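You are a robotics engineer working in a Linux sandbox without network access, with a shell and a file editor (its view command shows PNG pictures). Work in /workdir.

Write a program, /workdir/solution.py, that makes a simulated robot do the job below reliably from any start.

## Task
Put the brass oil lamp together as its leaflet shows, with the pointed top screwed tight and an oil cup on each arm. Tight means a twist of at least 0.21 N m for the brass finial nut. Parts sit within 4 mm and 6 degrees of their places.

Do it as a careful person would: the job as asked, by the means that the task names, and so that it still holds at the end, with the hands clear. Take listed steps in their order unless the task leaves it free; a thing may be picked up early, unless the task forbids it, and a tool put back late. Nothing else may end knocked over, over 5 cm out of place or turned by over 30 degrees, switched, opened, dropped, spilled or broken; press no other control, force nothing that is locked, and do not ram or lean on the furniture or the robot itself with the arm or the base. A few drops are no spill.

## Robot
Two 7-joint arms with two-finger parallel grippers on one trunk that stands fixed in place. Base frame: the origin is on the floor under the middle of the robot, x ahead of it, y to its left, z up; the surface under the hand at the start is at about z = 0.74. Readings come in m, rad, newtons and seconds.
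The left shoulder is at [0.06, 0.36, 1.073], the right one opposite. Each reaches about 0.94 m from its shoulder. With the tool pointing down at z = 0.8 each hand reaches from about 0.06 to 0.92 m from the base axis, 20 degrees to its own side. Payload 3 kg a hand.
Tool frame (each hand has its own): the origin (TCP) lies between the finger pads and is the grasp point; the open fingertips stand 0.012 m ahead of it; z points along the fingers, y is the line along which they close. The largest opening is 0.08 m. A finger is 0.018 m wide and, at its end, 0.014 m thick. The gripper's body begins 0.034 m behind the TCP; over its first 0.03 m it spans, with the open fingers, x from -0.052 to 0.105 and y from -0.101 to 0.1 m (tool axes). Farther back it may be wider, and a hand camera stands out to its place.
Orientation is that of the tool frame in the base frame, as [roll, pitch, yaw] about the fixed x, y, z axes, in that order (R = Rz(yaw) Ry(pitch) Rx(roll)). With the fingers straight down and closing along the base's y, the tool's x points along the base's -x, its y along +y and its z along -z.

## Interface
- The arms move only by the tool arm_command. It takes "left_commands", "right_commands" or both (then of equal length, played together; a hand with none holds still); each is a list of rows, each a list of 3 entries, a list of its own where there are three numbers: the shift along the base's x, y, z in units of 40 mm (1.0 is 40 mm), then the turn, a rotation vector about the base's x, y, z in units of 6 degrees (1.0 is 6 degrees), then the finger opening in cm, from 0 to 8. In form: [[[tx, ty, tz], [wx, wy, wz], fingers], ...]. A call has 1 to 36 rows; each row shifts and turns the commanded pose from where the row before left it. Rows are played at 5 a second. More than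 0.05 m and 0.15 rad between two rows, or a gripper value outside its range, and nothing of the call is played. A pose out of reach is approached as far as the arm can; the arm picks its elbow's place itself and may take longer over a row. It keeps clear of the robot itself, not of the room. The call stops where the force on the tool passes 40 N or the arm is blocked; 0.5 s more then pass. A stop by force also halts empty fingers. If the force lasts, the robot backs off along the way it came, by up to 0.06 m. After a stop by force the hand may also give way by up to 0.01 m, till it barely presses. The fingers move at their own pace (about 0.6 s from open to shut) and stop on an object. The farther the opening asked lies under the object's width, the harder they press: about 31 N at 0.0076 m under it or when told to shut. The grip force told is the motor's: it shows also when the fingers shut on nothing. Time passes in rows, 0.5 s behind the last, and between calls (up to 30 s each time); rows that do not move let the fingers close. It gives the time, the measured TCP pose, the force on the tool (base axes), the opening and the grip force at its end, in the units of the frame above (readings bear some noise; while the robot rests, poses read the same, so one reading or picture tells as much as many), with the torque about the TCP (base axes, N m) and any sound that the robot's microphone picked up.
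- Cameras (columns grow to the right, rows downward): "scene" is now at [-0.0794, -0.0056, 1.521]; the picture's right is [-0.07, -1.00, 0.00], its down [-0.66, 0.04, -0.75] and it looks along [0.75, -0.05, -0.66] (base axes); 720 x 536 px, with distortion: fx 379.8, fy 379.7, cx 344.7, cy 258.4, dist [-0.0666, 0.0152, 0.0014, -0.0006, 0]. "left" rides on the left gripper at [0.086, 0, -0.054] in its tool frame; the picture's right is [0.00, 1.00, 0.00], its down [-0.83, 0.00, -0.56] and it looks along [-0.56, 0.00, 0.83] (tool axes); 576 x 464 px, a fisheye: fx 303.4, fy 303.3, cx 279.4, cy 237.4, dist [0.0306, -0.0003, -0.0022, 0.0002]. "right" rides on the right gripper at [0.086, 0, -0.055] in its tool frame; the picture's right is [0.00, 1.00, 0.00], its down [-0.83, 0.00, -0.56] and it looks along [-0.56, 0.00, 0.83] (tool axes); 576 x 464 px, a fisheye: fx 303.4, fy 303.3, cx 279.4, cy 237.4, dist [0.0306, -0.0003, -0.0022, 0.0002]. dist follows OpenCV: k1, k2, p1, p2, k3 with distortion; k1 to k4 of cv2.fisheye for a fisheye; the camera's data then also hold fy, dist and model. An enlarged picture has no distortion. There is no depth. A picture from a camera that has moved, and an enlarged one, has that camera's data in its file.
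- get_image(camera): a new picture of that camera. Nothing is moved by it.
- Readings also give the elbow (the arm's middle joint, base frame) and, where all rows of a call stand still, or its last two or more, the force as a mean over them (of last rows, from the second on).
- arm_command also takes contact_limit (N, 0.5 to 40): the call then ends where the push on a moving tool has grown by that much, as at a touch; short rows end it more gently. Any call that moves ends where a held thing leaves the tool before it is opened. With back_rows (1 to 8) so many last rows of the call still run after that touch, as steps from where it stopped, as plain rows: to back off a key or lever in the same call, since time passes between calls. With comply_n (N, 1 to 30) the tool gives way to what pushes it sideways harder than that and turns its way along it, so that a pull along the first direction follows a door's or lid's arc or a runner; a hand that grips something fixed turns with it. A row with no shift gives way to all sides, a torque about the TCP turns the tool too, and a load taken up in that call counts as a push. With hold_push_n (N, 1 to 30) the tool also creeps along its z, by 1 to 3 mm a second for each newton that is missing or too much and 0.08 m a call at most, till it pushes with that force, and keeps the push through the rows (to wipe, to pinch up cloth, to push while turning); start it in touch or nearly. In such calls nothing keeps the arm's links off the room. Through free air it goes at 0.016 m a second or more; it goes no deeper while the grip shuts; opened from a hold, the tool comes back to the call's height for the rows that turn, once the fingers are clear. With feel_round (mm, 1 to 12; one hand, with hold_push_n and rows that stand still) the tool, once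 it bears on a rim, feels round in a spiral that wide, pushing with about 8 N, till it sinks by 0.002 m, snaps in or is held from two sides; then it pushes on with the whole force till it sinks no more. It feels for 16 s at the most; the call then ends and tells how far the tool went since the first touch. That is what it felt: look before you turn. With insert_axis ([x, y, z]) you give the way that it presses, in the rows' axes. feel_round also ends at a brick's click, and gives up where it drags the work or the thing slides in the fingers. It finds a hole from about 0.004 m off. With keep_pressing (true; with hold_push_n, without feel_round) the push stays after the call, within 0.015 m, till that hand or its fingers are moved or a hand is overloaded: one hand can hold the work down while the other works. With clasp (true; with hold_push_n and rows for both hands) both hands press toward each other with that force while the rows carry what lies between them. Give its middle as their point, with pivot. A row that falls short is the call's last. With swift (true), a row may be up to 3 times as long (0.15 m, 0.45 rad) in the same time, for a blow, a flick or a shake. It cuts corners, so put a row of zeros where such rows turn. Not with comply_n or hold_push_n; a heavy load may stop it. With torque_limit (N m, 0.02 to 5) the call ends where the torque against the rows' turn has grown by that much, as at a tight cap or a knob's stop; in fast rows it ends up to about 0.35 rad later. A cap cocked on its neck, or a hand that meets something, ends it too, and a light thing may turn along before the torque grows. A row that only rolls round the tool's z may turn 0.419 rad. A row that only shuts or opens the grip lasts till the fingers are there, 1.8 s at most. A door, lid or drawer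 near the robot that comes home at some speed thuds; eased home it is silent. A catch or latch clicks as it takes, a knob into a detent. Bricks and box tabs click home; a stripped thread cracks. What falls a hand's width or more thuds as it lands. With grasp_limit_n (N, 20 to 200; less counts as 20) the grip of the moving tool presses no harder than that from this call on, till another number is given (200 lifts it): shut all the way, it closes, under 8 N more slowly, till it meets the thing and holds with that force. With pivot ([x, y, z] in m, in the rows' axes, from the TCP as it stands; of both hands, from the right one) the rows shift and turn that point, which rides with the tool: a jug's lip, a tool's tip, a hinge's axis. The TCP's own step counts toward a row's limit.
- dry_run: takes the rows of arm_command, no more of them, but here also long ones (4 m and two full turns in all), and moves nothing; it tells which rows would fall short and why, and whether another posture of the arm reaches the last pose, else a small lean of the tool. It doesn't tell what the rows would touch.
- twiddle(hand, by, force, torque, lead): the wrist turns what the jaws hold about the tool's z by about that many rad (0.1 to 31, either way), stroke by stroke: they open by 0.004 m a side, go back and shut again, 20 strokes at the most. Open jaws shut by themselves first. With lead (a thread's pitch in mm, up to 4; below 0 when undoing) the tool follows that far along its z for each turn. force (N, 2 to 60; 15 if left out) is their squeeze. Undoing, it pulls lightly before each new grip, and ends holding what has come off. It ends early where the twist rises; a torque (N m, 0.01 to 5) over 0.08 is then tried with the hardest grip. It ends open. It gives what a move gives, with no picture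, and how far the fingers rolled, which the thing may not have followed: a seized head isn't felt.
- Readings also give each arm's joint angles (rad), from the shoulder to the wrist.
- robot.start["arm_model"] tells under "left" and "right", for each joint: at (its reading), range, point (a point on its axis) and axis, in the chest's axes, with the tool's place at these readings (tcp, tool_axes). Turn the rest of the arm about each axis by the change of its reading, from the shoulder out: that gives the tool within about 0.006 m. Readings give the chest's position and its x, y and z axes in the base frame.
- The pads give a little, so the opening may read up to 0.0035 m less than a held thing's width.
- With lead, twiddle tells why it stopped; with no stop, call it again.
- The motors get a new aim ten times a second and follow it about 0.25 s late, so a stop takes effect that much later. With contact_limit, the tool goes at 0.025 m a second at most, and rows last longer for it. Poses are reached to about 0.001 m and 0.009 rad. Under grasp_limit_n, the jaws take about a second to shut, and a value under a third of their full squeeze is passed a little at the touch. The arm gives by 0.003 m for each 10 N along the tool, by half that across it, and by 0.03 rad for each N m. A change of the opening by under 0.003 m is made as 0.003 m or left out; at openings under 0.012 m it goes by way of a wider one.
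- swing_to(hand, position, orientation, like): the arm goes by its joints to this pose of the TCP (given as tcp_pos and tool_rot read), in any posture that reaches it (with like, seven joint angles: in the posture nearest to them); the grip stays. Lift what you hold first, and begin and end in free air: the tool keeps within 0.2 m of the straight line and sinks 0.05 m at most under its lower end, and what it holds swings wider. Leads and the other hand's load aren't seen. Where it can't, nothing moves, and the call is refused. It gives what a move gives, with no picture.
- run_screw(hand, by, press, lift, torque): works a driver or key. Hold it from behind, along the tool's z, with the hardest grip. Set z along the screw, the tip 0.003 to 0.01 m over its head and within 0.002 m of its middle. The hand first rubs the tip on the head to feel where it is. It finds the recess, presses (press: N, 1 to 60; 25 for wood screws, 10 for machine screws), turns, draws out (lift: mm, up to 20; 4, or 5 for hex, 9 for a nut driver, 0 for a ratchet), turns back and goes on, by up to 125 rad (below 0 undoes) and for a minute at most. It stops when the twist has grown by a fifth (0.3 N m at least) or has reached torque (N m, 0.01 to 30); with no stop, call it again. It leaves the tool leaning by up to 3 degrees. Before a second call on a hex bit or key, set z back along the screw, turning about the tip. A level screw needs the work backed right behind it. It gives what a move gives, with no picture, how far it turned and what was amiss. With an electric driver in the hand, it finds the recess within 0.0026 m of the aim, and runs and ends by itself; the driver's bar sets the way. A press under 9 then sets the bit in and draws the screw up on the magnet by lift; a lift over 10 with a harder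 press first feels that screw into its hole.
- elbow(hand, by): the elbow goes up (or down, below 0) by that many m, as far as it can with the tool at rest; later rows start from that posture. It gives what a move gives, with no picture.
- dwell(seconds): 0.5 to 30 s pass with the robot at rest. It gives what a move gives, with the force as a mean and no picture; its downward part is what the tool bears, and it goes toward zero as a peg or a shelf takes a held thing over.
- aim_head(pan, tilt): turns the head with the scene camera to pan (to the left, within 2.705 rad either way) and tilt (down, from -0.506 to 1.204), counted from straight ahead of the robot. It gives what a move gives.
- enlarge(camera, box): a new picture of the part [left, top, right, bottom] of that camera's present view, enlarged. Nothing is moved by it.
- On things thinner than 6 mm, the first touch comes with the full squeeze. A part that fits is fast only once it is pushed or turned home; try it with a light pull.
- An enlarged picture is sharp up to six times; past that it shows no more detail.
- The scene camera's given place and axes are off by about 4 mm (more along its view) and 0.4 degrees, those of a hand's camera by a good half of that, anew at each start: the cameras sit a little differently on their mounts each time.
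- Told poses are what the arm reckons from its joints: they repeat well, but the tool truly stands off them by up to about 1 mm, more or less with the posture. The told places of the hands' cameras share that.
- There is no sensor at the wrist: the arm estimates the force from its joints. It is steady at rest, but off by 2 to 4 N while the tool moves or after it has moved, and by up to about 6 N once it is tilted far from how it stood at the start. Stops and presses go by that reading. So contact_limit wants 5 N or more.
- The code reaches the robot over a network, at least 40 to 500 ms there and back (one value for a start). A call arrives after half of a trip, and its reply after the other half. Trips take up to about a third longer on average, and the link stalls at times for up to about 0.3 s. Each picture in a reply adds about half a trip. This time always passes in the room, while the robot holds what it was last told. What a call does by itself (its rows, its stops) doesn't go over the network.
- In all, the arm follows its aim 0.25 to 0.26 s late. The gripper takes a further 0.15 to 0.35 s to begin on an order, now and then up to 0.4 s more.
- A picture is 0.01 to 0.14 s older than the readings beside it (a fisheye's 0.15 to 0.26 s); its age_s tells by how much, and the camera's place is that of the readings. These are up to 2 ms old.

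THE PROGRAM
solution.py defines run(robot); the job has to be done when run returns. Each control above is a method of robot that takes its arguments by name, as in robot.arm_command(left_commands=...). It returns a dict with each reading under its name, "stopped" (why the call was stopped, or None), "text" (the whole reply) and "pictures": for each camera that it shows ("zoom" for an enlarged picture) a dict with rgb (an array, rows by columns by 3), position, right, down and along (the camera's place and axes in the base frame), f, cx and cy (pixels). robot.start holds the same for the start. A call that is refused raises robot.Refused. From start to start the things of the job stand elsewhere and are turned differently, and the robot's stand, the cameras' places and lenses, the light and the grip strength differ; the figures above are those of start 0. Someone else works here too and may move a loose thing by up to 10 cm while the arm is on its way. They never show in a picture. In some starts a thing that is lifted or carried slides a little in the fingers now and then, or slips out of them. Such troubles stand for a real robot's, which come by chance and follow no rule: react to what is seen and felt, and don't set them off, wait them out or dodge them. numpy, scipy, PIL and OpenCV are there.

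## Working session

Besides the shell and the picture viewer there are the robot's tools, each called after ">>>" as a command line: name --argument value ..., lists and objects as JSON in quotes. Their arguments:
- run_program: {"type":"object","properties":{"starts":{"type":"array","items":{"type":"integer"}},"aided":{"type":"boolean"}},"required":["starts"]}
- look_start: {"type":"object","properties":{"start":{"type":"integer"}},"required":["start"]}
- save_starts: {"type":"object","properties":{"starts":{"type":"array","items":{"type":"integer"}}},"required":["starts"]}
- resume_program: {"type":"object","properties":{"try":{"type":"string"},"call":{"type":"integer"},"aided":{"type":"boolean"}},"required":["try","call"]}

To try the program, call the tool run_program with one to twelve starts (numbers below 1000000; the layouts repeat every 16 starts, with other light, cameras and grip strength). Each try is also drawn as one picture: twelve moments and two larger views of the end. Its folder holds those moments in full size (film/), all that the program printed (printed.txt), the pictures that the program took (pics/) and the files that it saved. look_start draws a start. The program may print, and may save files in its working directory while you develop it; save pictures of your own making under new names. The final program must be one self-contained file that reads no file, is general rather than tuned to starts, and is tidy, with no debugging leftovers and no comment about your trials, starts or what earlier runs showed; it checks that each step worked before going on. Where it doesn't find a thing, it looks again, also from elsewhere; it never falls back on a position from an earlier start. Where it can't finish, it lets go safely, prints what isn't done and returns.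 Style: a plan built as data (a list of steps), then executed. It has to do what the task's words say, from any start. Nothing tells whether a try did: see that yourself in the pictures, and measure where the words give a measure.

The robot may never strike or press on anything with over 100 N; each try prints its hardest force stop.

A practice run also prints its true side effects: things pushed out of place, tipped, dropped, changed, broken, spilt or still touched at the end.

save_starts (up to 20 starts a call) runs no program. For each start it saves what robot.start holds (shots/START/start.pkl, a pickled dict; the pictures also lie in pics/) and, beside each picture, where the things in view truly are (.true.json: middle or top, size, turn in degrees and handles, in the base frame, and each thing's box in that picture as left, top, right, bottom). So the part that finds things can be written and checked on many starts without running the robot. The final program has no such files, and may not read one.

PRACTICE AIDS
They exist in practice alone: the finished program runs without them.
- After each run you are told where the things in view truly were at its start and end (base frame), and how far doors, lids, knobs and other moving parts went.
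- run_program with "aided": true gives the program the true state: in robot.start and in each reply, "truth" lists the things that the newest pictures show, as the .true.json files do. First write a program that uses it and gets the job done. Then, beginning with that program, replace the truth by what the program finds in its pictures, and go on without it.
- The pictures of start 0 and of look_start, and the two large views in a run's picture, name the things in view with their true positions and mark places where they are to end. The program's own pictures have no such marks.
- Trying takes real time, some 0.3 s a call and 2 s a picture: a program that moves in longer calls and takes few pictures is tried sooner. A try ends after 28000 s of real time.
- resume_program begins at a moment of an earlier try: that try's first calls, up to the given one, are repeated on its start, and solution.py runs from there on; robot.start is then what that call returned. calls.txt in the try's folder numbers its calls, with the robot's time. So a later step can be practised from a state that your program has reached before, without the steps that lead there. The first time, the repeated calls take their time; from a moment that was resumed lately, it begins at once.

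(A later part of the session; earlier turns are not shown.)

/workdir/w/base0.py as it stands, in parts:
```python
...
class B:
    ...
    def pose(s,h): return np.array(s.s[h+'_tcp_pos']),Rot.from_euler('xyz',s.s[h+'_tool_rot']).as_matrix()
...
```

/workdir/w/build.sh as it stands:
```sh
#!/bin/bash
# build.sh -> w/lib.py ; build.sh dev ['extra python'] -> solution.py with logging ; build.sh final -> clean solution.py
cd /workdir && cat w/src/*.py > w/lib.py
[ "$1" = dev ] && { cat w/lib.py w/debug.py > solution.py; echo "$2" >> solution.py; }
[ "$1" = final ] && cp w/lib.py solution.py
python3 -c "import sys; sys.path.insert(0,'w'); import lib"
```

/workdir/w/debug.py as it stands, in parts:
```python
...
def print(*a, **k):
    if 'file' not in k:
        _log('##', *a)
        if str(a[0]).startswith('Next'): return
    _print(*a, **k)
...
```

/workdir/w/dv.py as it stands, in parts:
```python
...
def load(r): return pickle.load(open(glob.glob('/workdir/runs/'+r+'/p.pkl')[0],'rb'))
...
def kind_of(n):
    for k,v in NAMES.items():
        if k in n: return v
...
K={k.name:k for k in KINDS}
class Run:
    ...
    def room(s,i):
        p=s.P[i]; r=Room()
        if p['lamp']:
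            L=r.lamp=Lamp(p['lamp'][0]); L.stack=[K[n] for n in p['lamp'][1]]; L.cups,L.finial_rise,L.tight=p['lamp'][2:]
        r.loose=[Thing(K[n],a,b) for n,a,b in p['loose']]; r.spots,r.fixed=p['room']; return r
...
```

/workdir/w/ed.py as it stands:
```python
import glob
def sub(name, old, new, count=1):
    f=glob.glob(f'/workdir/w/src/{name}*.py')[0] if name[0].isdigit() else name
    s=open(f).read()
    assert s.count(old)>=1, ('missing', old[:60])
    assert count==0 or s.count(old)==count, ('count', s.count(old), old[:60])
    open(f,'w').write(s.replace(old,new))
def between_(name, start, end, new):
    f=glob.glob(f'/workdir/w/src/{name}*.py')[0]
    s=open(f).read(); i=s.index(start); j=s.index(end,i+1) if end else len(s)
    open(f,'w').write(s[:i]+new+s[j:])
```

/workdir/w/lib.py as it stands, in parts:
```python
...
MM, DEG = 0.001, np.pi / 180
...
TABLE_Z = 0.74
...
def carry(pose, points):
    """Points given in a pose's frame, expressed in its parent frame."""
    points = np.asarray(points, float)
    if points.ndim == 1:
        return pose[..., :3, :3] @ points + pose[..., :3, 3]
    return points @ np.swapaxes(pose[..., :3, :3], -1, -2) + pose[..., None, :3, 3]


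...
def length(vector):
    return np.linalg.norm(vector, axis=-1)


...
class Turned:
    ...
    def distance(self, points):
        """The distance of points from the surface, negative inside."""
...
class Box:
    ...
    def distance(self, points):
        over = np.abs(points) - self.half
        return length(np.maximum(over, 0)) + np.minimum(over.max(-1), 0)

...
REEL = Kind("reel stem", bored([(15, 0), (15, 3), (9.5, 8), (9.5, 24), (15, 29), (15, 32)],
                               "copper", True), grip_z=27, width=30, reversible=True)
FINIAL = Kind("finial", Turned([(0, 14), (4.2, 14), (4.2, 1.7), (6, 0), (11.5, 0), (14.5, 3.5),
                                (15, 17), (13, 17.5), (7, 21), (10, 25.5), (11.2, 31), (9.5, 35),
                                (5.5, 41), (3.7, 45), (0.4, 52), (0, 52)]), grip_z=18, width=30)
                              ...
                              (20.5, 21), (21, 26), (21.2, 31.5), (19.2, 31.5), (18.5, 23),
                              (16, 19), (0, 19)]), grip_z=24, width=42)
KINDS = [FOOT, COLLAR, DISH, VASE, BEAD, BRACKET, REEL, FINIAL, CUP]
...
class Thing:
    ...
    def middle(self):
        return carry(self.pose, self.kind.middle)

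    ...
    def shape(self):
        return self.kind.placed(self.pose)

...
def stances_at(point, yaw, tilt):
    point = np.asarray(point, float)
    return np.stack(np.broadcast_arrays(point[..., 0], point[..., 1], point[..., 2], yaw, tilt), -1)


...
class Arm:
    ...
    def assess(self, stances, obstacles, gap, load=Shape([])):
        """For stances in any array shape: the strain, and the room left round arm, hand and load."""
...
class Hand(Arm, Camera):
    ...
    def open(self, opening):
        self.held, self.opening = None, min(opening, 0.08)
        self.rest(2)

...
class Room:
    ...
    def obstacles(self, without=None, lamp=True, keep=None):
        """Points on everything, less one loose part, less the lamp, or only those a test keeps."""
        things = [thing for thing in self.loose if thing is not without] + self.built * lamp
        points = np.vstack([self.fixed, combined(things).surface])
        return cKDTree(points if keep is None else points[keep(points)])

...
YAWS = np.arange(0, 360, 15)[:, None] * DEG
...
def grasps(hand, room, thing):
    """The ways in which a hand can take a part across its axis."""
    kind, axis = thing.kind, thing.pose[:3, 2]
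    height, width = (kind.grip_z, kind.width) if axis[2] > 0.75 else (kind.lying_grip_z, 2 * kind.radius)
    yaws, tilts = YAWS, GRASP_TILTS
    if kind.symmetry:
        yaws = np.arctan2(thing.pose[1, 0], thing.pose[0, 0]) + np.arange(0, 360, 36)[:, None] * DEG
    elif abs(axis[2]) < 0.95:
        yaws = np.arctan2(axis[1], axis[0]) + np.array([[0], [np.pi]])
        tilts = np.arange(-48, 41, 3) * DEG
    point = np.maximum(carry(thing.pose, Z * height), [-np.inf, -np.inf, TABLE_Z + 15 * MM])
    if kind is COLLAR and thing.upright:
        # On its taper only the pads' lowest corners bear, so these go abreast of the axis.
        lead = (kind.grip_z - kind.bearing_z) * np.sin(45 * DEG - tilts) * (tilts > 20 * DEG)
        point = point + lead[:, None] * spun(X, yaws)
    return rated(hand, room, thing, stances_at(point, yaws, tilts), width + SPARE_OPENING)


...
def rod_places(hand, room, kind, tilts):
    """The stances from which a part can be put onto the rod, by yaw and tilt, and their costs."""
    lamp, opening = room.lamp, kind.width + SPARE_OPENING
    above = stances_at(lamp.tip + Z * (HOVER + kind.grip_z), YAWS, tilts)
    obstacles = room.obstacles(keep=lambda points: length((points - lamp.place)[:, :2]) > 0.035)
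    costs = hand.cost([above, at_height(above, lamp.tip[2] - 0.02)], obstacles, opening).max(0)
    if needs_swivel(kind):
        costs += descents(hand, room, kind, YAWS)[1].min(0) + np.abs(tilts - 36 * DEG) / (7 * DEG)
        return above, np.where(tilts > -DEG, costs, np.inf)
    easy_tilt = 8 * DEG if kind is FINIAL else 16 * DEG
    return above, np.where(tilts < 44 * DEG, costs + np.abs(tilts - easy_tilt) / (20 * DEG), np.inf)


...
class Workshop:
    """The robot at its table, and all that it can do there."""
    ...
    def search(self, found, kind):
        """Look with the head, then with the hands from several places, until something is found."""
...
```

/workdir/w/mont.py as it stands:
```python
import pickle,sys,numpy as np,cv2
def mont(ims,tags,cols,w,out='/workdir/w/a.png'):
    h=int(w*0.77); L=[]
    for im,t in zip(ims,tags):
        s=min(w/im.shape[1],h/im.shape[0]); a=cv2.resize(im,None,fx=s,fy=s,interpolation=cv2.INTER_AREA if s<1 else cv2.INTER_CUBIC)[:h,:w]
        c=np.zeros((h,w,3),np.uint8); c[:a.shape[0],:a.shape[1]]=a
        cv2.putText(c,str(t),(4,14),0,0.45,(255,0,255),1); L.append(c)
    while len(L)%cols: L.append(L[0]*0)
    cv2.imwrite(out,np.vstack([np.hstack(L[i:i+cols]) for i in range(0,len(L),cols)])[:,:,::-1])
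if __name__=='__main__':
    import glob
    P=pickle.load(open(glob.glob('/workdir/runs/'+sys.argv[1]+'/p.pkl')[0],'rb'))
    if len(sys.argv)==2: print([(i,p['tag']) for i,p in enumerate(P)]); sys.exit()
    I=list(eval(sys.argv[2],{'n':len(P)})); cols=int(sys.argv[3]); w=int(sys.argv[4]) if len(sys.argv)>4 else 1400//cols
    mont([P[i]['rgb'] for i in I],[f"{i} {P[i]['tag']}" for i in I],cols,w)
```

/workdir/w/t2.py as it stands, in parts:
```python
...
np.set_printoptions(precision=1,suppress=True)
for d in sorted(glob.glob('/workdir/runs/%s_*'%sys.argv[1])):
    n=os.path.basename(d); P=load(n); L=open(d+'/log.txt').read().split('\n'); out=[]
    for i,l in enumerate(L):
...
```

View /workdir/w/a.png

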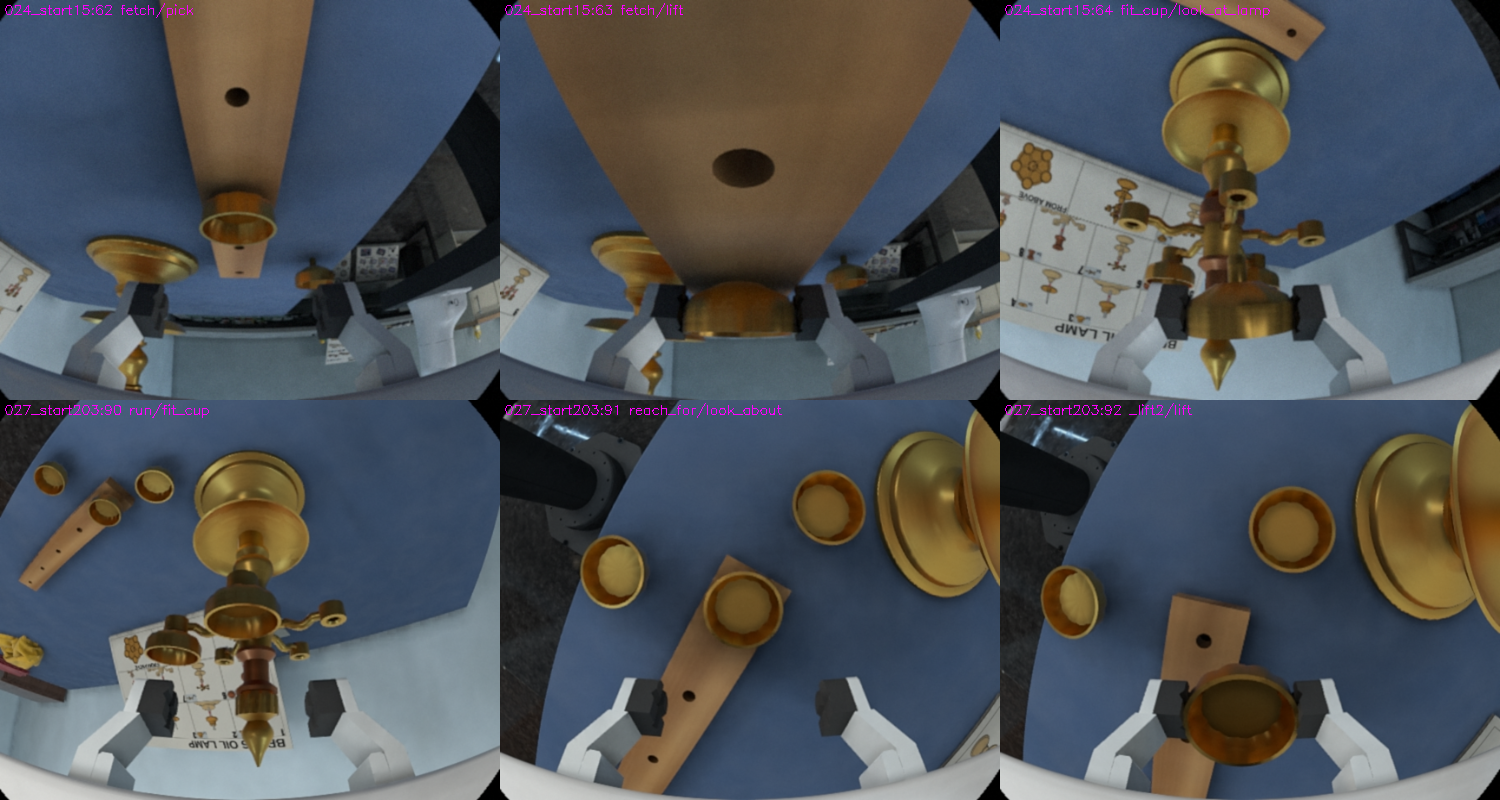

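```bash
cd /workdir/w; cat > e7.py <<'E'
from ed import *
sub('20',"grip_z=24, width=42)","grip_z=29, width=42, bearing_z=26)")
sub('70','''    point = np.maximum(carry(thing.pose, Z * height), [-np.inf, -np.inf, TABLE_Z + 15 * MM])
''','''    point = carry(thing.pose, Z * height)
    point[2] = max(point[2], TABLE_Z + max(15 * MM, height * thing.upright))
''')
sub('70','''        return above, np.where(tilts > -DEG, costs, np.inf)
    easy_tilt = 8 * DEG if kind is FINIAL else 16 * DEG
    return above, np.where(tilts < 44 * DEG, costs + np.abs(tilts - easy_tilt) / (20 * DEG), np.inf)
''','''        costs = np.where(tilts > -DEG, costs, np.inf)
    else:
        costs += np.abs(tilts - (8 if kind is FINIAL else 16) * DEG) / (20 * DEG)
    return above, np.where(tilts < 46 * DEG, costs, np.inf)
''')
E
python3 e7.py; ./build.sh; cat > t4.py <<'E'
from dv import *
import re
for d in sorted(sum([glob.glob('/workdir/runs/%s_*'%a) for a in sys.argv[1:]],[])):
    n=os.path.basename(d); P=load(n)
    for l in open(d+'/log.txt'):
        m=re.search(r'p(\d+) DROPPED (.*) \((\S+) (\S+) (\S+)',l)
        if m:
            i=int(m.group(1)); k=K[m.group(2)]
            before=[t['centre'] for p in P[:i+1] for t in p['state'].get('truth',[]) if kind_of(t['name']) is k]
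            after=[(t['centre'],t['tilt']) for p in P[i+1:i+5] for t in p['state'].get('truth',[]) if kind_of(t['name']) is k and min(length(np.subtract(before,t['centre'])))>.006]
            print(n,i,k.name,m.groups()[2:],'->',after[:1])
E
python3 t4.py 026 027; python3 - <<'E'
import sys; sys.path.insert(0,'/workdir/w')
from dv import *
for r in ('027_start10','027_start206','027_start203'):
    P=load(r); print(r,[(i,p['tag'][-12:],p['cam'][0]) for i,p in enumerate(P)][-14:-7])
E
```

```text
026_start10 4 bell collar ('0.8058', '-0.0323', '1.0295') -> [([0.81, 0.025, 0.756], 115)]
026_start105 11 drip dish ('0.6789', '-0.0114', '1.0219') -> [([0.28, -0.213, 0.013], 0)]
026_start200 5 bell collar ('0.8071', '0.0201', '1.0304') -> [([0.816, 0.031, 0.761], 90)]
026_start201 4 bell collar ('0.6789', '0.0659', '1.0064') -> [([0.679, 0.09, 0.753], 0)]
026_start201 17 drip dish ('0.6776', '-0.0128', '1.0221') -> [([0.654, -0.03, 0.766], 2)]
026_start203 12 drip dish ('0.7325', '0.0829', '1.0226') -> [([0.69, 0.126, 0.755], 170)]
026_start6 23 ball bead ('0.6730', '-0.0785', '1.0179') -> [([0.627, -0.037, 0.755], 59)]
026_start6 94 bracket ('0.8064', '-0.3051', '0.8107') -> [([0.814, -0.308, 0.752], 0)]
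026_start6 106 reel stem ('0.7361', '0.0687', '1.0497') -> []
026_start6 118 finial ('0.7427', '0.1718', '0.7984') -> [([0.749, 0.197, 0.752], 102)]
027_start10 4 bell collar ('0.6987', '0.2095', '0.8701') -> [([0.684, 0.24, 0.753], 0)]
027_start10 26 vase stem ('0.5938', '0.1358', '0.8340') -> [([0.595, 0.139, 0.765], 0)]
027_start10 46 bracket ('0.7227', '-0.0868', '1.0249') -> [([0.905, -0.11, 0.752], 180)]
027_start105 28 ball bead ('0.8005', '0.2208', '1.0995') -> [([0.785, 0.269, 0.756], 125)]
027_start105 49 reel stem ('0.7273', '0.2075', '1.0293') -> [([0.933, 1.109, 0.014], 90)]
027_start200 4 bell collar ('0.8242', '0.0390', '1.0228') -> [([0.811, 0.068, 0.753], 0)]
027_start200 22 vase stem ('0.8083', '0.0443', '1.0487') -> [([0.805, 0.14, 0.756], 98)]
027_start203 16 vase stem ('0.6749', '0.1296', '1.0184') -> [([0.676, 0.147, 0.765], 0)]
027_start203 28 ball bead ('0.7374', '0.2115', '0.8652') -> [([0.811, 0.275, 0.756], 91)]
027_start203 42 bracket ('0.7527', '-0.0690', '0.9371') -> [([0.757, -0.075, 0.752], 0)]
027_start203 60 finial ('0.6925', '0.3825', '0.7979') -> [([0.693, 0.382, 0.752], 102)]
027_start203 82 oil cup ('0.6405', '-0.1753', '0.8436') -> [([0.627, -0.194, 0.758], 0)]
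027_start203 92 oil cup ('0.6302', '0.0344', '0.9485') -> [([0.638, 0.028, 0.769], 0)]
027_start206 4 bell collar ('0.7856', '0.0293', '0.9713') -> [([0.764, 0.066, 0.753], 0)]
027_start206 28 ball bead ('0.8439', '0.1299', '0.8035') -> [([0.843, 0.133, 0.753], 0)]
027_start206 48 reel stem ('0.7656', '0.0105', '1.0307') -> [([0.659, -0.316, 0.754], 90)]
027_start10 [(49, 'vey/close_up', 's'), (50, 'vey/close_up', 's'), (51, 'vey/overview', 's'), (52, 'vey/close_up', 's'), (53, 'vey/close_up', 's'), (54, 'vey/close_up', 's'), (55, 'h/look_about', 'l')]
027_start206 [(43, 'look_at_lamp', 'r'), (44, 'ne_up_on_rod', 'r'), (45, 'ne_up_on_rod', 'r'), (46, 'run/thread', 'r'), (47, 'r/look_about', 'r'), (48, '_lift2/lift', 'r'), (49, 'vey/overview', 's')]
027_start203 [(114, 'r/look_about', 'r'), (115, 'r/look_about', 'r'), (116, 'vey/overview', 's'), (117, 'vey/close_up', 's'), (118, 'vey/close_up', 's'), (119, 'vey/close_up', 's'), (120, 'h/look_about', 'l')]
```

```bash
cd /workdir/w; sed -n '/p92 DROPPED/,$p' ../runs/027_start203/log.txt | grep -E 'PICK|##|SET_DOWN|shut|load|TOUCH|found|DRAW|heard' | cut -c1-170 | head -40; cat > t1.py <<'E'
from dv import *
import types
R=Run('027_start206'); shop=Workshop(types.SimpleNamespace(start=R.start)); room=shop.room=R.room(len(R.P)-1)
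t=[t for t in room.loose if t.kind is REEL][0]; print(t.middle,t.pose[:3,2]); h=shop.hands[1]
F=room.fixed; F=F[length(F-t.middle)<.05]; print(((F-t.middle)*1000).round()[np.argsort(length(F-t.middle))][:8].tolist())
st=stances_at(np.r_[t.middle[:2],TABLE_Z+.015],YAWS,np.array([0,16])*DEG)
ob=room.obstacles(t,keep=lambda p:t.shape.distance(p)>4*MM)
print((h.assess(st,ob,.065)[1]*1000).round().T)
E
python3 t1.py
```

```text
1062.8 c377 p92 ## Setback: dropped.
1072.7 c385 p95   found oil cup [0.55  0.002] 0.72; oil cup [0.652 0.028] 0.71; oil cup [0.638 0.094] 0.74
1072.7 c386 p96   found oil cup [0.55  0.002] 0.74; oil cup [0.652 0.028] 0.71; oil cup [0.638 0.094] 0.70
1072.7 c386 p96 ## Next: put oil cup 3 on its arm.
1072.7 c386 p96 PICK oil cup left (0.6520 0.0277 0.7640 y225 t-24.0) cost 4.3
1104.0 c390 p97   found oil cup [0.638 0.028] 0.81; oil cup [0.638 0.095] 0.68; oil cup [0.55  0.004] 0.60
1128.1 c393 p97   shut 0.0409 44.0 [-0.9 -1.4 -0.1]
1130.6 c395 p98   load oil cup sup 0.67 padin [-0.  -0.1 24.4] uptilt -23.4 ERR [-0.5  0.4 -0.8] tt 0
1147.4 c399 p99   load oil cup sup 0.75 padin [ 0.  -0.1 23.7] uptilt -23.4 ERR [-0.5 -0.  -1. ] tt 1
1153.8 c401 p99   TOUCH l (0.7297 0.2216 0.9335 y45 t-23.5) off [ 0.3 -0.1  2.9] F [ 0.8 -1.9  1.7] gap 0.0409
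1157.7 c404 p100 ## Next: put oil cup 4 on its arm.
1157.7 c404 p100 PICK oil cup left (0.6380 0.0954 0.7629 y255 t-16.0) cost 3.5
1157.7 c404 p100 ## Setback: the left hand has no free way.
1176.1 c412 p103   found oil cup [0.55  0.002] 0.72; oil cup [0.638 0.094] 0.75
1176.1 c413 p104   found oil cup [0.55  0.002] 0.74; oil cup [0.638 0.094] 0.70
1176.1 c413 p104 ## Next: put oil cup 4 on its arm.
1176.1 c413 p104 PICK oil cup left (0.6379 0.0943 0.7639 y255 t-16.0) cost 3.3
1207.5 c416 p105   found oil cup [0.638 0.095] 0.66; oil cup [0.55  0.004] 0.59
1220.1 c419 p105   shut 0.0409 44.1 [-0.6 -2.5 -0.5]
1222.6 c421 p106   load oil cup sup 0.71 padin [-0.1 -0.4 24.9] uptilt -16.0 ERR [-0.5 -0.4 -1.6] tt 0
1234.5 c424 p107   load oil cup sup 0.80 padin [-0.2 -0.6 24.8] uptilt -16.0 ERR [ 0.1 -0.9 -1.5] tt 0
1245.3 c429 p108 ## Next: put oil cup 5 on its arm.
1245.3 c429 p108 PICK oil cup left (0.5497 0.0039 0.7635 y345 t0.0) cost 0.2
1257.3 c432 p109   found oil cup [0.55  0.003] 0.74
1266.1 c435 p109   shut 0.0 34.4 [-0.4 -1.8  0.7]
1266.1 c435 p109 ## Setback: the fingers did not get hold of the oil cup.
1275.9 c443 p112   found 
1275.9 c444 p113   found oil cup(z0.7 az119) [ 0.596 -0.087] 0.52
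1275.9 c444 p113 ## Next: put oil cup 5 on its arm.
1275.9 c444 p113 PICK oil cup right (0.5962 -0.0866 0.7550 y27 t0.0) cost 0.4
1292.9 c446 p114   found oil cup(z0.7 az120) [ 0.594 -0.085] 0.45
1313.2 c448 p114 DRAW_NEARER 
1315.2 c449 p114   shut 0.036 40.7 [ 0.6 -0.3  1. ]
1321.7 c451 p114    TXT heard: thud, thud
1324.2 c453 p115   found 
1329.9 c458 p118   found 
1329.9 c459 p119   found 
1339.8 c461 p120   found 
1347.5 c464 p121   found 
1362.6 c467 p122   found 
[ 0.65924886 -0.31517123  0.75497896] [-9.89979274e-01  1.41212733e-01  2.22044605e-16]
[[-9.0, 28.0, -1.0], [-22.0, -22.0, -1.0], [-34.0, 3.0, -1.0], [-22.0, 28.0, -1.0], [-34.0, -10.0, -1.0], [-9.0, -35.0, -1.0], [3.0, 40.0, -1.0], [-34.0, -22.0, -1.0]]
[[-6. -6. -2. -3. -2. -1. -2. -3. -6. -1. -6. -4. -6. -6. -2. 40. 40. -1.
  -2. -3. -6. -1. -6. -4.]
 [-6. -6. -2. -3. -3. -1. -2. -3. -6. -1. -6. -4. -6. -6. -2. -3. 40. 40.
  40. -3. -6. -1. -6. -4.]]
```

```bash
cd /workdir/w && wc -l src/* && cat src/80_skills*
```

```text
   90 src/10_geometry.py
  262 src/20_shapes.py
  398 src/30_vision.py
  148 src/40_arm.py
  238 src/50_hand.py
  158 src/60_room.py
  173 src/70_choices.py
  479 src/80_skills.py
   67 src/90_plan.py
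 2013 total

# ------------------------------------------------------------------ the work

TIGHT_TORQUE = 0.21     # N m
TORQUE_MARGIN = 0.035
# Where a part is tried on the rod or in a socket, one try after another: forward and to the left.
NUDGES = np.array([0 * X, 0 * X, -X, X, Y, -Y]) * 2.5 * MM


class Workshop:
    """The robot at its table, and all that it can do there."""

    def __init__(self, robot):
        self.link = Link(robot)
        self.head, self.room = Head(self.link), Room()
        self.hands = [Hand(self.link, side) for side in ("left", "right")]
        self.inspected = False

    # -- looking

    def park(self, *hands):
        for hand in hands:
            if length(hand.stance - hand.berth) > 0.03:
                hand.travel(hand.berth, self.room)
            hand.untwist()

    def go(self, hand, stance):
        self.park(*(other for other in self.hands if other is not hand))
        if hand.twist > 90 * DEG and not hand.held:
            self.park(hand)
        hand.travel(stance, self.room)

    def survey(self, wanted=None):
        """With the arms out of the way, look over the lamp and the whole table."""
        room = self.room
        self.park(*self.hands)
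        overview = self.head.overview()
        first, lamp_seen = room.lamp is None, False
        if not first:
            around = room.lamp.place + grid([-0.16, 0.16], [-0.18, 0.18], [0, 0.2])
            view = self.head.close_up(overview, around)
            lamp_seen = room.lamp.sight(view)
            if lamp_seen:
                room.lamp.review(view)
        for sides in ([-0.13, 0.52], [-0.62, 0.03]):
            half = grid([0.55, 1.1], sides, [TABLE_Z, TABLE_Z + 0.06])
            view = self.head.close_up(overview, np.vstack([half, [0.3, 0, TABLE_Z]]))
            lamp_seen = first or lamp_seen or room.lamp.sight(view, reach=0.22)
            room.update(view, wanted=wanted)
        room.spots, room.fixed = furniture(overview, room.loose + room.built)
        if first:
            misfit = room.misfit([hand.first_view for hand in self.hands])
            self.head.offset += misfit
            room.shift(misfit)
        if not lamp_seen:
            raise Setback("the lamp is not to be seen standing on the table")

    def search(self, found, kind):
        """Look with the head, then with the hands from several places, until something is found."""
        wanted = None if kind is FOOT else kind
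        if not found():
            self.survey(wanted)
        for x, y in ((0.66, 0.28), (0.76, 0.12), (0.62, -0.06), (0.42, 0.1)):
            for hand in self.hands:
                if not found():
                    place = np.array([x, -y * hand.inward, 1.08])
                    self.go(hand, stances_at(place, hand.bearing(place), -4 * DEG))
                    self.look_about(hand, place, wanted, 0.55)
        if not found():
            raise Setback(f"the {kind.name} is nowhere to be seen")
        return found()

    def find_foot(self):
        self.search(lambda: self.room.lamp, FOOT)

    def look_about(self, hand, place, wanted, radius=0.14):
        """Take note of the parts that a hand's camera shows around a place."""
        return self.room.update(hand.look(), lambda points: length(points - place) < radius, wanted)

    def look_at_lamp(self, hand):
        """Take a picture of the lamp; returns it, or None if the lamp turns out to have moved."""
        lamp, view = self.room.lamp, hand.look()
        before = carry(lamp.pose, X * ARM_LENGTH), lamp.place
        if not lamp.sight(view):
            self.survey()
            return None
        shift = length(np.subtract(before, (carry(lamp.pose, X * ARM_LENGTH), lamp.place))).max()
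        return view if shift < 0.012 else None

    def inspect(self):
        self.survey()
        self.inspected = len(self.room.lamp.cups) == len(SOCKETS)

    # -- taking parts

    def reach_for(self, grasp, ways):
        """Bring the fingers to a part; returns the grasp as a closer look has corrected it, or
        None if that look calls for another plan."""
        hand, room, expected = grasp.hand, self.room, grasp.thing
        hand.opening = grasp.opening
        self.go(hand, backed_off(grasp.stance))
        found = self.look_about(hand, expected.middle, expected.kind)
        same = [thing for thing in found if thing.kind is expected.kind
                and length(thing.middle - expected.middle) < 0.025]
        if not same and expected in room.loose:
            room.loose.remove(expected)
        alike = [new for thing in same for new in ways(hand, room, thing)
                 if length(wrap(new.stance[3:] - grasp.stance[3:])) < 17 * DEG]
        if not alike:
            return None
        grasp = min(alike, key=lambda new: new.cost + length(wrap(new.stance - grasp.stance)[3:]) / (4 * DEG))
        hand.move(backed_off(grasp.stance, 0.05))
        hand.feel(grasp.stance)
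        if hand.short_of(grasp.stance) > 5 * MM:
            raise Setback(f"the fingers met something on their way to the {expected.kind.name}")
        room.loose.remove(grasp.thing)
        return grasp

    @staticmethod
    def grip(grasp):
        hand, kind = grasp.hand, grasp.thing.kind
        hand.shut()
        if not 3 * MM < hand.gap < grasp.opening - 0.012:
            raise Setback(f"the fingers did not get hold of the {kind.name}")
        held = in_hand(grasp.thing, hand.tool)
        held = turned(held, rot(between(held[:3, 2], held[:3, 2] * [1, 0, 1])), PAD)
        hand.held = Thing(kind, shifted(held, -held[1, 3] * Y))

    def lift(self, hand):
        """Raise the held part, away from the table's edge, and look at it."""
        raised = moved(hand.stance, Z * 0.018)
        ends = moved(raised, Z * 0.03 + 0.025 * spun(X, YAWS[::2, 0]))
        strain, space = hand.assess(ends, self.room.obstacles(), hand.gap, hand.load)
        costs = strain + 20 * ramp(space, 0.03, -0.02) ** 2 + 5 * self.room.brink(ends)
        hand.move(raised, cheapest(ends, costs, f"lift the {hand.held.kind.name}"), pace=0.008, slop=0.02)
        hand.see_load(hand.look())

    @staticmethod
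    def let_go(hand, spare=SPARE_OPENING):
        hand.open(hand.gap + spare)
        distances = np.array([0.065, 0.05, 0.035, 0.02])
        retreats = backed_off(hand.stance, distances[:, None])
        reachable = np.isfinite(hand.posture(retreats)[0]) | (distances == distances[-1])
        hand.move(retreats[reachable][0], slop=0.03)

    def set_down(self, hand):
        """Put the held part on the table, and see how it has come to lie."""
        kind = hand.held.kind
        own_job = kind is not CUP and hand.distance(self.room.lamp.place) < 0.86
        stance = cheapest(*table_places(hand, self.room, hand if own_job else self.lamp_hand),
                          f"put the {kind.name} down")
        self.go(hand, moved(stance, Z * 0.04))
        hand.feel(stance, force=6)
        self.let_go(hand, 2 * SPARE_OPENING)
        self.look_about(hand, stance[:3], kind)

    def draw_nearer(self, grasp):
        """Slide a part over the table toward the shoulder, pinched or under the fingertips."""
        hand, thing = grasp.hand, grasp.thing
        if grasp.opening:
            self.grip(grasp)
        else:
            hand.feel(moved(hand.stance, Z * -4 * MM), force=6, pace=CREEPING)
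        ways = spun(X, hand.bearing(hand.stance) + np.arange(110, 251, 14) * DEG)
        tracks = moved(hand.stance, ways * np.linspace(0.02, 0.09, 6)[:, None, None]
                       + Z * (2 * MM if hand.held else -1.2 * MM))
        costs = hand.cost(tracks, self.room.obstacles(), hand.gap + SPARE_OPENING,
                          thing.shape.placed(inverse(hand.tool)))
        costs = np.where(np.isfinite(np.cumsum(costs, 0)), costs, np.inf) + 60 * hand.distance(tracks)
        end = cheapest(tracks, costs, f"draw the {thing.kind.name} nearer")
        hand.feel(end, force=14)
        self.let_go(hand, 2 * SPARE_OPENING * bool(hand.held))
        self.look_about(hand, end[:3], thing.kind)

    def rate_grasps(self, thing, places):
        """All grasps of a part with their costs: to take it to its place, and to regrasp it."""
        direct, indirect = [], []
        for hand in self.hands:
            options = grasps(hand, self.room, thing)
            if options:
                placing = places(hand, self.room, thing.kind, PLACING_TILTS)[1]
                placing = np.minimum(placing.reshape(-1, len(PLACING_TILTS)).min(0), 1e3)
            for grasp in options:
                tilt = grasp.upright_tilt
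                direct.append((grasp.cost + np.interp(tilt, PLACING_TILTS, placing, 1e3, 1e3), grasp))
                lean = abs(tilt - np.clip(tilt, -45 * DEG, 33 * DEG))
                indirect.append((grasp.cost + lean / (4 * DEG), grasp))
        return [option for option in direct if option[0] < 60], indirect

    def fetch(self, kind, places):
        """Take a part in a grasp that suits one of its places, regrasping it if need be."""
        room = self.room

        def lying_about():
            things = [thing for thing in room.loose if thing.kind is kind]
            if kind is CUP:
                return sorted(things, key=lambda cup: -self.lamp_hand.distance(cup.middle))
            return sorted(things, key=lambda thing: -thing.support)[:1]

        for _ in range(8):
            things, direct, indirect = self.search(lying_about, kind), [], []
            for thing in things:
                if not direct:
                    direct, more = self.rate_grasps(thing, places)
                    indirect = indirect or more
            if not direct and (things[0].upright or not indirect) and self.place_lamp(things[0]):
                continue
            if indirect:
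                chosen = min(direct or indirect, key=lambda option: option[0])[1]
                if grasp := self.reach_for(chosen, grasps):
                    self.grip(grasp)
                    self.lift(grasp.hand)
                    if direct:
                        return grasp.hand
                    self.set_down(grasp.hand)
            else:
                pinches = [grasp for hand in self.hands for thing in things
                           for grasp in fingertip_grasps(hand, room, thing)]
                if not pinches:
                    raise Setback(f"the {kind.name} is out of reach")
                if grasp := self.reach_for(min(pinches, key=lambda pinch: pinch.cost), fingertip_grasps):
                    self.draw_nearer(grasp)
        raise Setback(f"no grasp of the {kind.name} suits its place")

    # -- the lamp's place

    @property
    def lamp_hand(self):
        return min(self.hands, key=lambda hand: hand.distance(self.room.lamp.place))

    def stretch(self, places):
        """How far the nearer hand has to reach to places; the one beside the cups is preferred."""
        cups = [thing.middle for thing in self.room.loose if thing.kind is CUP] or [self.room.lamp.place]
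        beside, other = sorted(self.hands, key=lambda hand: hand.distance(np.mean(cups, 0)))
        return np.minimum(beside.distance(places), other.distance(places) + 0.022)

    def awkwardness(self, places, wanted):
        """By how much a lamp at these places is too far off, or in the way, for the work left."""
        stretch = self.stretch(places)
        total = (0.7 * np.maximum(stretch - 0.7, 0) + 2 * np.maximum(stretch - 0.73, 0)
                 + sum(np.maximum(hand.distance(places) - 0.81, 0) for hand in self.hands)
                 + 0.03 * self.room.brink(places))
        for thing in self.room.loose:
            weight = 3 if thing is wanted else 0.15 if needs_swivel(thing.kind) else 0.6
            total += weight * np.min([hindrance(hand, thing, places) for hand in self.hands], 0)
        return total

    def better_stands(self, wanted):
        """Some handier places to which the lamp can go in a straight line, the best one first."""
        room, here = self.room, self.room.lamp.place
        spots = room.spots[length(room.spots - here) < 0.2]
        tracks = here + (spots - here) * np.linspace(0, 1, 12)[:, None, None]
        space = room.elbow_room(tracks, lamp=False) - FOOT.radius
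        gain = (self.awkwardness(here, wanted) - self.awkwardness(spots, wanted)
                - 0.13 * length(spots - here) - 0.01 * ramp(space[-1], 0.04, 0.01))
        worthwhile = (gain > 0.008) & (space.min(0) > min(0.012, space[0, 0] - MM))
        return spots[worthwhile][np.argsort(-gain[worthwhile])][:24:4]

    def place_lamp(self, wanted=None):
        """Stand the lamp where it is handier, above all for a wanted part; returns whether it moved."""
        room, lamp = self.room, self.room.lamp
        for stand in self.better_stands(wanted) if BRACKET not in lamp.stack else []:
            grips = {hand: lamp_grips(hand, room, stand - lamp.place) for hand in self.hands}
            hand = min(self.hands, key=lambda hand: grips[hand][1].min())
            if np.isfinite(grips[hand][1]).any():
                lamp.settled = self.draw_lamp(hand, cheapest(*grips[hand], "move the lamp"), stand)
                lamp.settled &= wanted is None
                return True
        lamp.settled |= wanted is None
        return False

    def draw_lamp(self, hand, stance, stand):
        """Take the lamp by its waist and slide it over the table; returns False if it was not there."""
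        lamp, hand.opening = self.room.lamp, WAIST_OPENING
        self.go(hand, backed_off(stance))
        if self.look_at_lamp(hand) is None:
            return False
        stance = stances_at(lamp.place + Z * WAIST, *stance[3:])
        hand.feel(stance)
        if hand.short_of(stance) > 5 * MM:
            raise Setback("the fingers met something on their way to the lamp")
        hand.shut()
        if abs(hand.gap - 2 * (VASE if VASE in lamp.stack else ROD).radius) > 6 * MM:
            raise Setback("the fingers did not get hold of the lamp")
        hand.feel(moved(stance, stand - lamp.place), force=20)
        lamp.pose = shifted(lamp.pose, (hand.stance - stance)[:3] * [1, 1, 0])
        self.let_go(hand, WAIST_OPENING - hand.gap)
        self.look_at_lamp(hand)
        return True

    # -- building

    def rod_bearing(self, hand, view):
        """The level direction across the line of sight, as long as the sighting is trusted, and
        the rod's coordinate along it; None if neither rod nor lamp is seen in its place."""
        lamp = self.room.lamp
        hand.see_load(view)
        across = unit(np.cross(Z, lamp.tip - view.eye))
        offset = rod_offset(view, lamp.tip, across, hand.load.placed(hand.tool) + combined(lamp.things[1:]))
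        if offset is not None:
            return np.r_[across, across @ lamp.tip + offset]
        return 0.3 * np.r_[across, across @ lamp.tip] if lamp.sight(view, reach=0.01) else None

    def line_up_on_rod(self, hand, nudge):
        """Bring the held part's bore over the rod's tip; returns False if the lamp has moved."""
        room, lamp, kind = self.room, self.room.lamp, hand.held.kind
        stances, costs = rod_places(hand, room, kind, upright_tilt(hand.held.pose)[None])
        if kind.symmetry:
            # The bracket is turned so that even its farthest socket is well within reach.
            turns = (tool_at(stances) @ hand.held.pose)[..., :3, :3]
            sockets = carry(frame(lamp.place, turns), SOCKETS[:, :3, 3])
            costs = costs + 300 * self.stretch(sockets).max(-1)
        above = cheapest(stances, costs, f"put the {kind.name} on the rod")

        # The rod is sighted from both sides and from in front, which gives its distance too.
        asides = moved(above, np.array([[-0.03, 0.07, 0.012], [-0.03, -0.07, 0.012]]) @ about(Z, above[3]).T)
        asides = asides[np.isfinite(hand.cost(asides, room.obstacles(), hand.gap, hand.load))]
        first, *others = *sorted(asides, key=hand.short_of), above
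        self.go(hand, first)
        hand.rest(1)
        view = self.look_at_lamp(hand)
        if view is None:
            return False
        bearings = [self.rod_bearing(hand, view)]
        for stance in [*others[:-1], self.over(hand, lamp.tip, above[3])]:
            hand.move(stance)
            hand.rest(1)
            bearings.append(self.rod_bearing(hand, hand.look()))
        if any(bearing is None for bearing in bearings):
            return False
        across, coordinates = np.array(bearings)[:, :3], np.array(bearings)[:, 3]
        shift = np.linalg.solve(across.T @ across + 0.01 * np.eye(3),
                                across.T @ (coordinates - across @ lamp.tip))
        lamp.pose = shifted(lamp.pose, shift)
        hand.move(self.over(hand, lamp.tip + about(Z, above[3]) @ nudge, above[3]))
        return True

    @staticmethod
    def over(hand, target, yaw):
        """The stance that holds the part upright, its lower end just above a target."""
        return bringing(hand.held.pose[:3, 3], target + Z * HOVER, yaw, upright_tilt(hand.held.pose))

    @staticmethod
    def ease_down(hand, z, slop):
        """Lower a part along the rod, jiggling it where it catches; returns whether it got down."""
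        goal, shares = at_height(hand.stance, z), np.linspace(0, 1, 9)
        for radius in np.array([0, 1.5, 2.2, 3]) * MM:
            if hand.stance[2] < z + slop:
                break
            if radius:
                circle = radius * spun(X, 2 * np.pi * shares) - np.outer(1 + shares, Z * MM)
                hand.feel(*moved(at_height(goal, hand.stance[2]), circle), force=15)
            hand.feel(goal, force=8)
        return hand.stance[2] < z + slop

    def slide_down(self, hand):
        """Swivel the hand to the side of the threaded part, and bring that down to its seat."""
        kind, (yaw, tilt) = hand.held.kind, hand.stance[3:]
        pose, pivot = hand.tool @ hand.held.pose, carry(hand.held.pose, Z * hand.held.kind.bearing_z)
        tilts = np.r_[np.linspace(tilt, SIDE_TILT + DEG, 5)[1:], SIDE_TILT]
        hand.held = None        # from here on the rod guides the part, even if it slips
        hand.feel(*bringing(pivot, carry(hand.tool, pivot), yaw, tilts), force=15, pace=0.008)
        if hand.gap > kind.width / 2:
            stances, costs = descents(hand, self.room, kind, yaw)
            lowest = cheapest(stances, np.minimum(costs, 1e3 - stances[..., 2]), "lower the part")[2]
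            seated = hand.stance[2] - pose[2, 3] + self.room.lamp.part(kind).pose[2, 3]
            self.ease_down(hand, max(seated + MM, lowest), 8 * MM)

    def thread(self, kind):
        """Put a part onto the rod and see that it sits in its place."""
        lamp, hand = self.room.lamp, self.fetch(kind, rod_places)
        seat = lamp.part(kind).pose[2, 3]
        for nudge in NUDGES:
            if not self.line_up_on_rod(hand, nudge):
                continue
            above = hand.stance
            on_tip = above[2] - HOVER
            lowest = max(lamp.tip[2] - (24 * MM if needs_swivel(kind) else DEEPEST),
                         on_tip - (lamp.tip[2] - seat) - 2 * MM)
            hand.feel(at_height(above, lowest), force=7, pace=CREEPING)
            if on_tip - hand.stance[2] > 2.3 * MM and self.ease_down(hand, lowest, 4.3 * MM):
                break
            hand.move(above, slop=0.02)
        else:
            raise Setback(f"the {kind.name} does not go onto the rod")
        spin = (hand.tool @ hand.held.pose)[:2, 0]
        if needs_swivel(kind):
            self.slide_down(hand)
        if kind.symmetry:
            lamp.pose = frame(lamp.place, about(Z, np.arctan2(spin[1], spin[0])))
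        self.let_go(hand, kind.width + SPARE_OPENING - hand.gap)
        if lamp.evidence(hand.look(), lamp.part(kind)) < 0.4:
            raise Setback(f"the {kind.name} is not seen in its place")
        lamp.stack.append(kind)

    def twist_held(self, hand):
        """Turn the finial a little further; returns the torque that it then holds against."""
        hand.shut()
        hand.move(hand.stance - [0, 0, 0, 11 * DEG, 0], slop=0.01)
        hand.rest()
        gripped = hand.reading("ft_torque")[2]
        hand.open(FINIAL.width + 0.012)
        hand.rest()
        return gripped - hand.reading("ft_torque")[2]

    def screw_tight(self):
        """Run the finial down its thread, then tighten it until it bears the torque asked for."""
        lamp, hand = self.room.lamp, self.lamp_hand
        hand.opening = FINIAL.width + SPARE_OPENING
        yaw = hand.bearing(lamp.place) + hand.mid_yaw / 2
        self.go(hand, backed_off(stances_at(lamp.tip + Z * 0.02, yaw, 12 * DEG), 0.05))
        view = self.look_at_lamp(hand)
        if view is None:
            raise Setback("the lamp has moved")
        finial, support = max((fit(view, FINIAL, shifted(lamp.pose @ SEATS[FINIAL], Z * rise),
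                                   (1.5, 1.5, 2, 0, 0, 0), combined(lamp.things[:-1]))
                               for rise in (0, THREAD_LENGTH)), key=lambda match: match[1])
        if support < 0.3:
            raise Setback("the finial is not seen on the rod")
        stance = stances_at(carry(finial, Z * (FINIAL.grip_z + MM)), yaw, 0)
        hand.move(backed_off(stance, 0.025))
        hand.feel(stance)
        for _ in range(4):
            if self.link("twiddle", hand=hand.name, by=16, lead=THREAD_PITCH_MM,
                         torque=TIGHT_TORQUE + 2 * TORQUE_MARGIN)["stopped"]:
                break
        hand.open(FINIAL.width + 0.012)
        hand.move(stances_at(hand.stance, yaw + 55 * DEG, 0), pace=BRISK)
        # The fingers ride over the nut's corners, so only some twists meet its full resistance.
        firm_twists = itertools.accumulate(int(self.twist_held(hand) > TIGHT_TORQUE + TORQUE_MARGIN)
                                           for _ in range(12))
        tight = 2 in firm_twists
        hand.move(backed_off(hand.stance, 0.03), backed_off(hand.stance + [0, 0, 0, 0, 12 * DEG]))
        lamp.finial_rise = 0
        view = self.look_at_lamp(hand)
        if not tight or (view and lamp.evidence(view, lamp.part(FINIAL)) < 0.3):
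            raise Setback("the finial is not tight yet")
        lamp.tight = True

    def fit_cup(self):
        """Put one cup into a free socket and see that it sits there."""
        room, lamp, hand = self.room, self.room.lamp, self.fetch(CUP, socket_places)
        for nudge in NUDGES:
            above = cheapest(*socket_places(hand, room, CUP, upright_tilt(hand.held.pose)[None]),
                             "put the cup in a socket")
            socket = min(range(len(SOCKETS)), key=lambda index: length(lamp.cup(index).middle - above[:3]))
            self.go(hand, backed_off(above, 0.02))
            hand.rest(1)
            view = self.look_at_lamp(hand)
            if view is None:
                continue
            hand.see_load(view)
            seat = lamp.cup(socket).pose[:3, 3]
            above = self.over(hand, seat + Z * 11 * MM + about(Z, above[3]) @ nudge, above[3])
            hand.move(above)
            hand.feel(moved(above, Z * -(HOVER + 15 * MM)), force=6, pace=CREEPING)
            if 7.5 * MM < above[2] - hand.stance[2] - HOVER < 14.3 * MM:
                break
            hand.move(above, slop=0.02)
        else:
            raise Setback("the cup does not go into its socket")
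        self.let_go(hand, 0.012)
        if lamp.evidence(hand.look(), lamp.cup(socket)) < 0.4:
            raise Setback("the cup is not seen in its socket")
        lamp.cups.add(socket)

    # -- after a setback

    def stand_back(self):
        """Put down whatever is held, open the hands and take them out of the way."""
        for hand in self.hands:
            if hand.held:
                self.set_down(hand)
            elif length(hand.stance - hand.berth) > 0.03:
                hand.open(max(hand.gap + 0.01, 0.05))
                if hand.assess(hand.stance[None], self.room.obstacles(), hand.gap)[1] < 0.025:
                    hand.move(backed_off(hand.stance, 0.05), slop=0.05)
        self.park(*self.hands)
```

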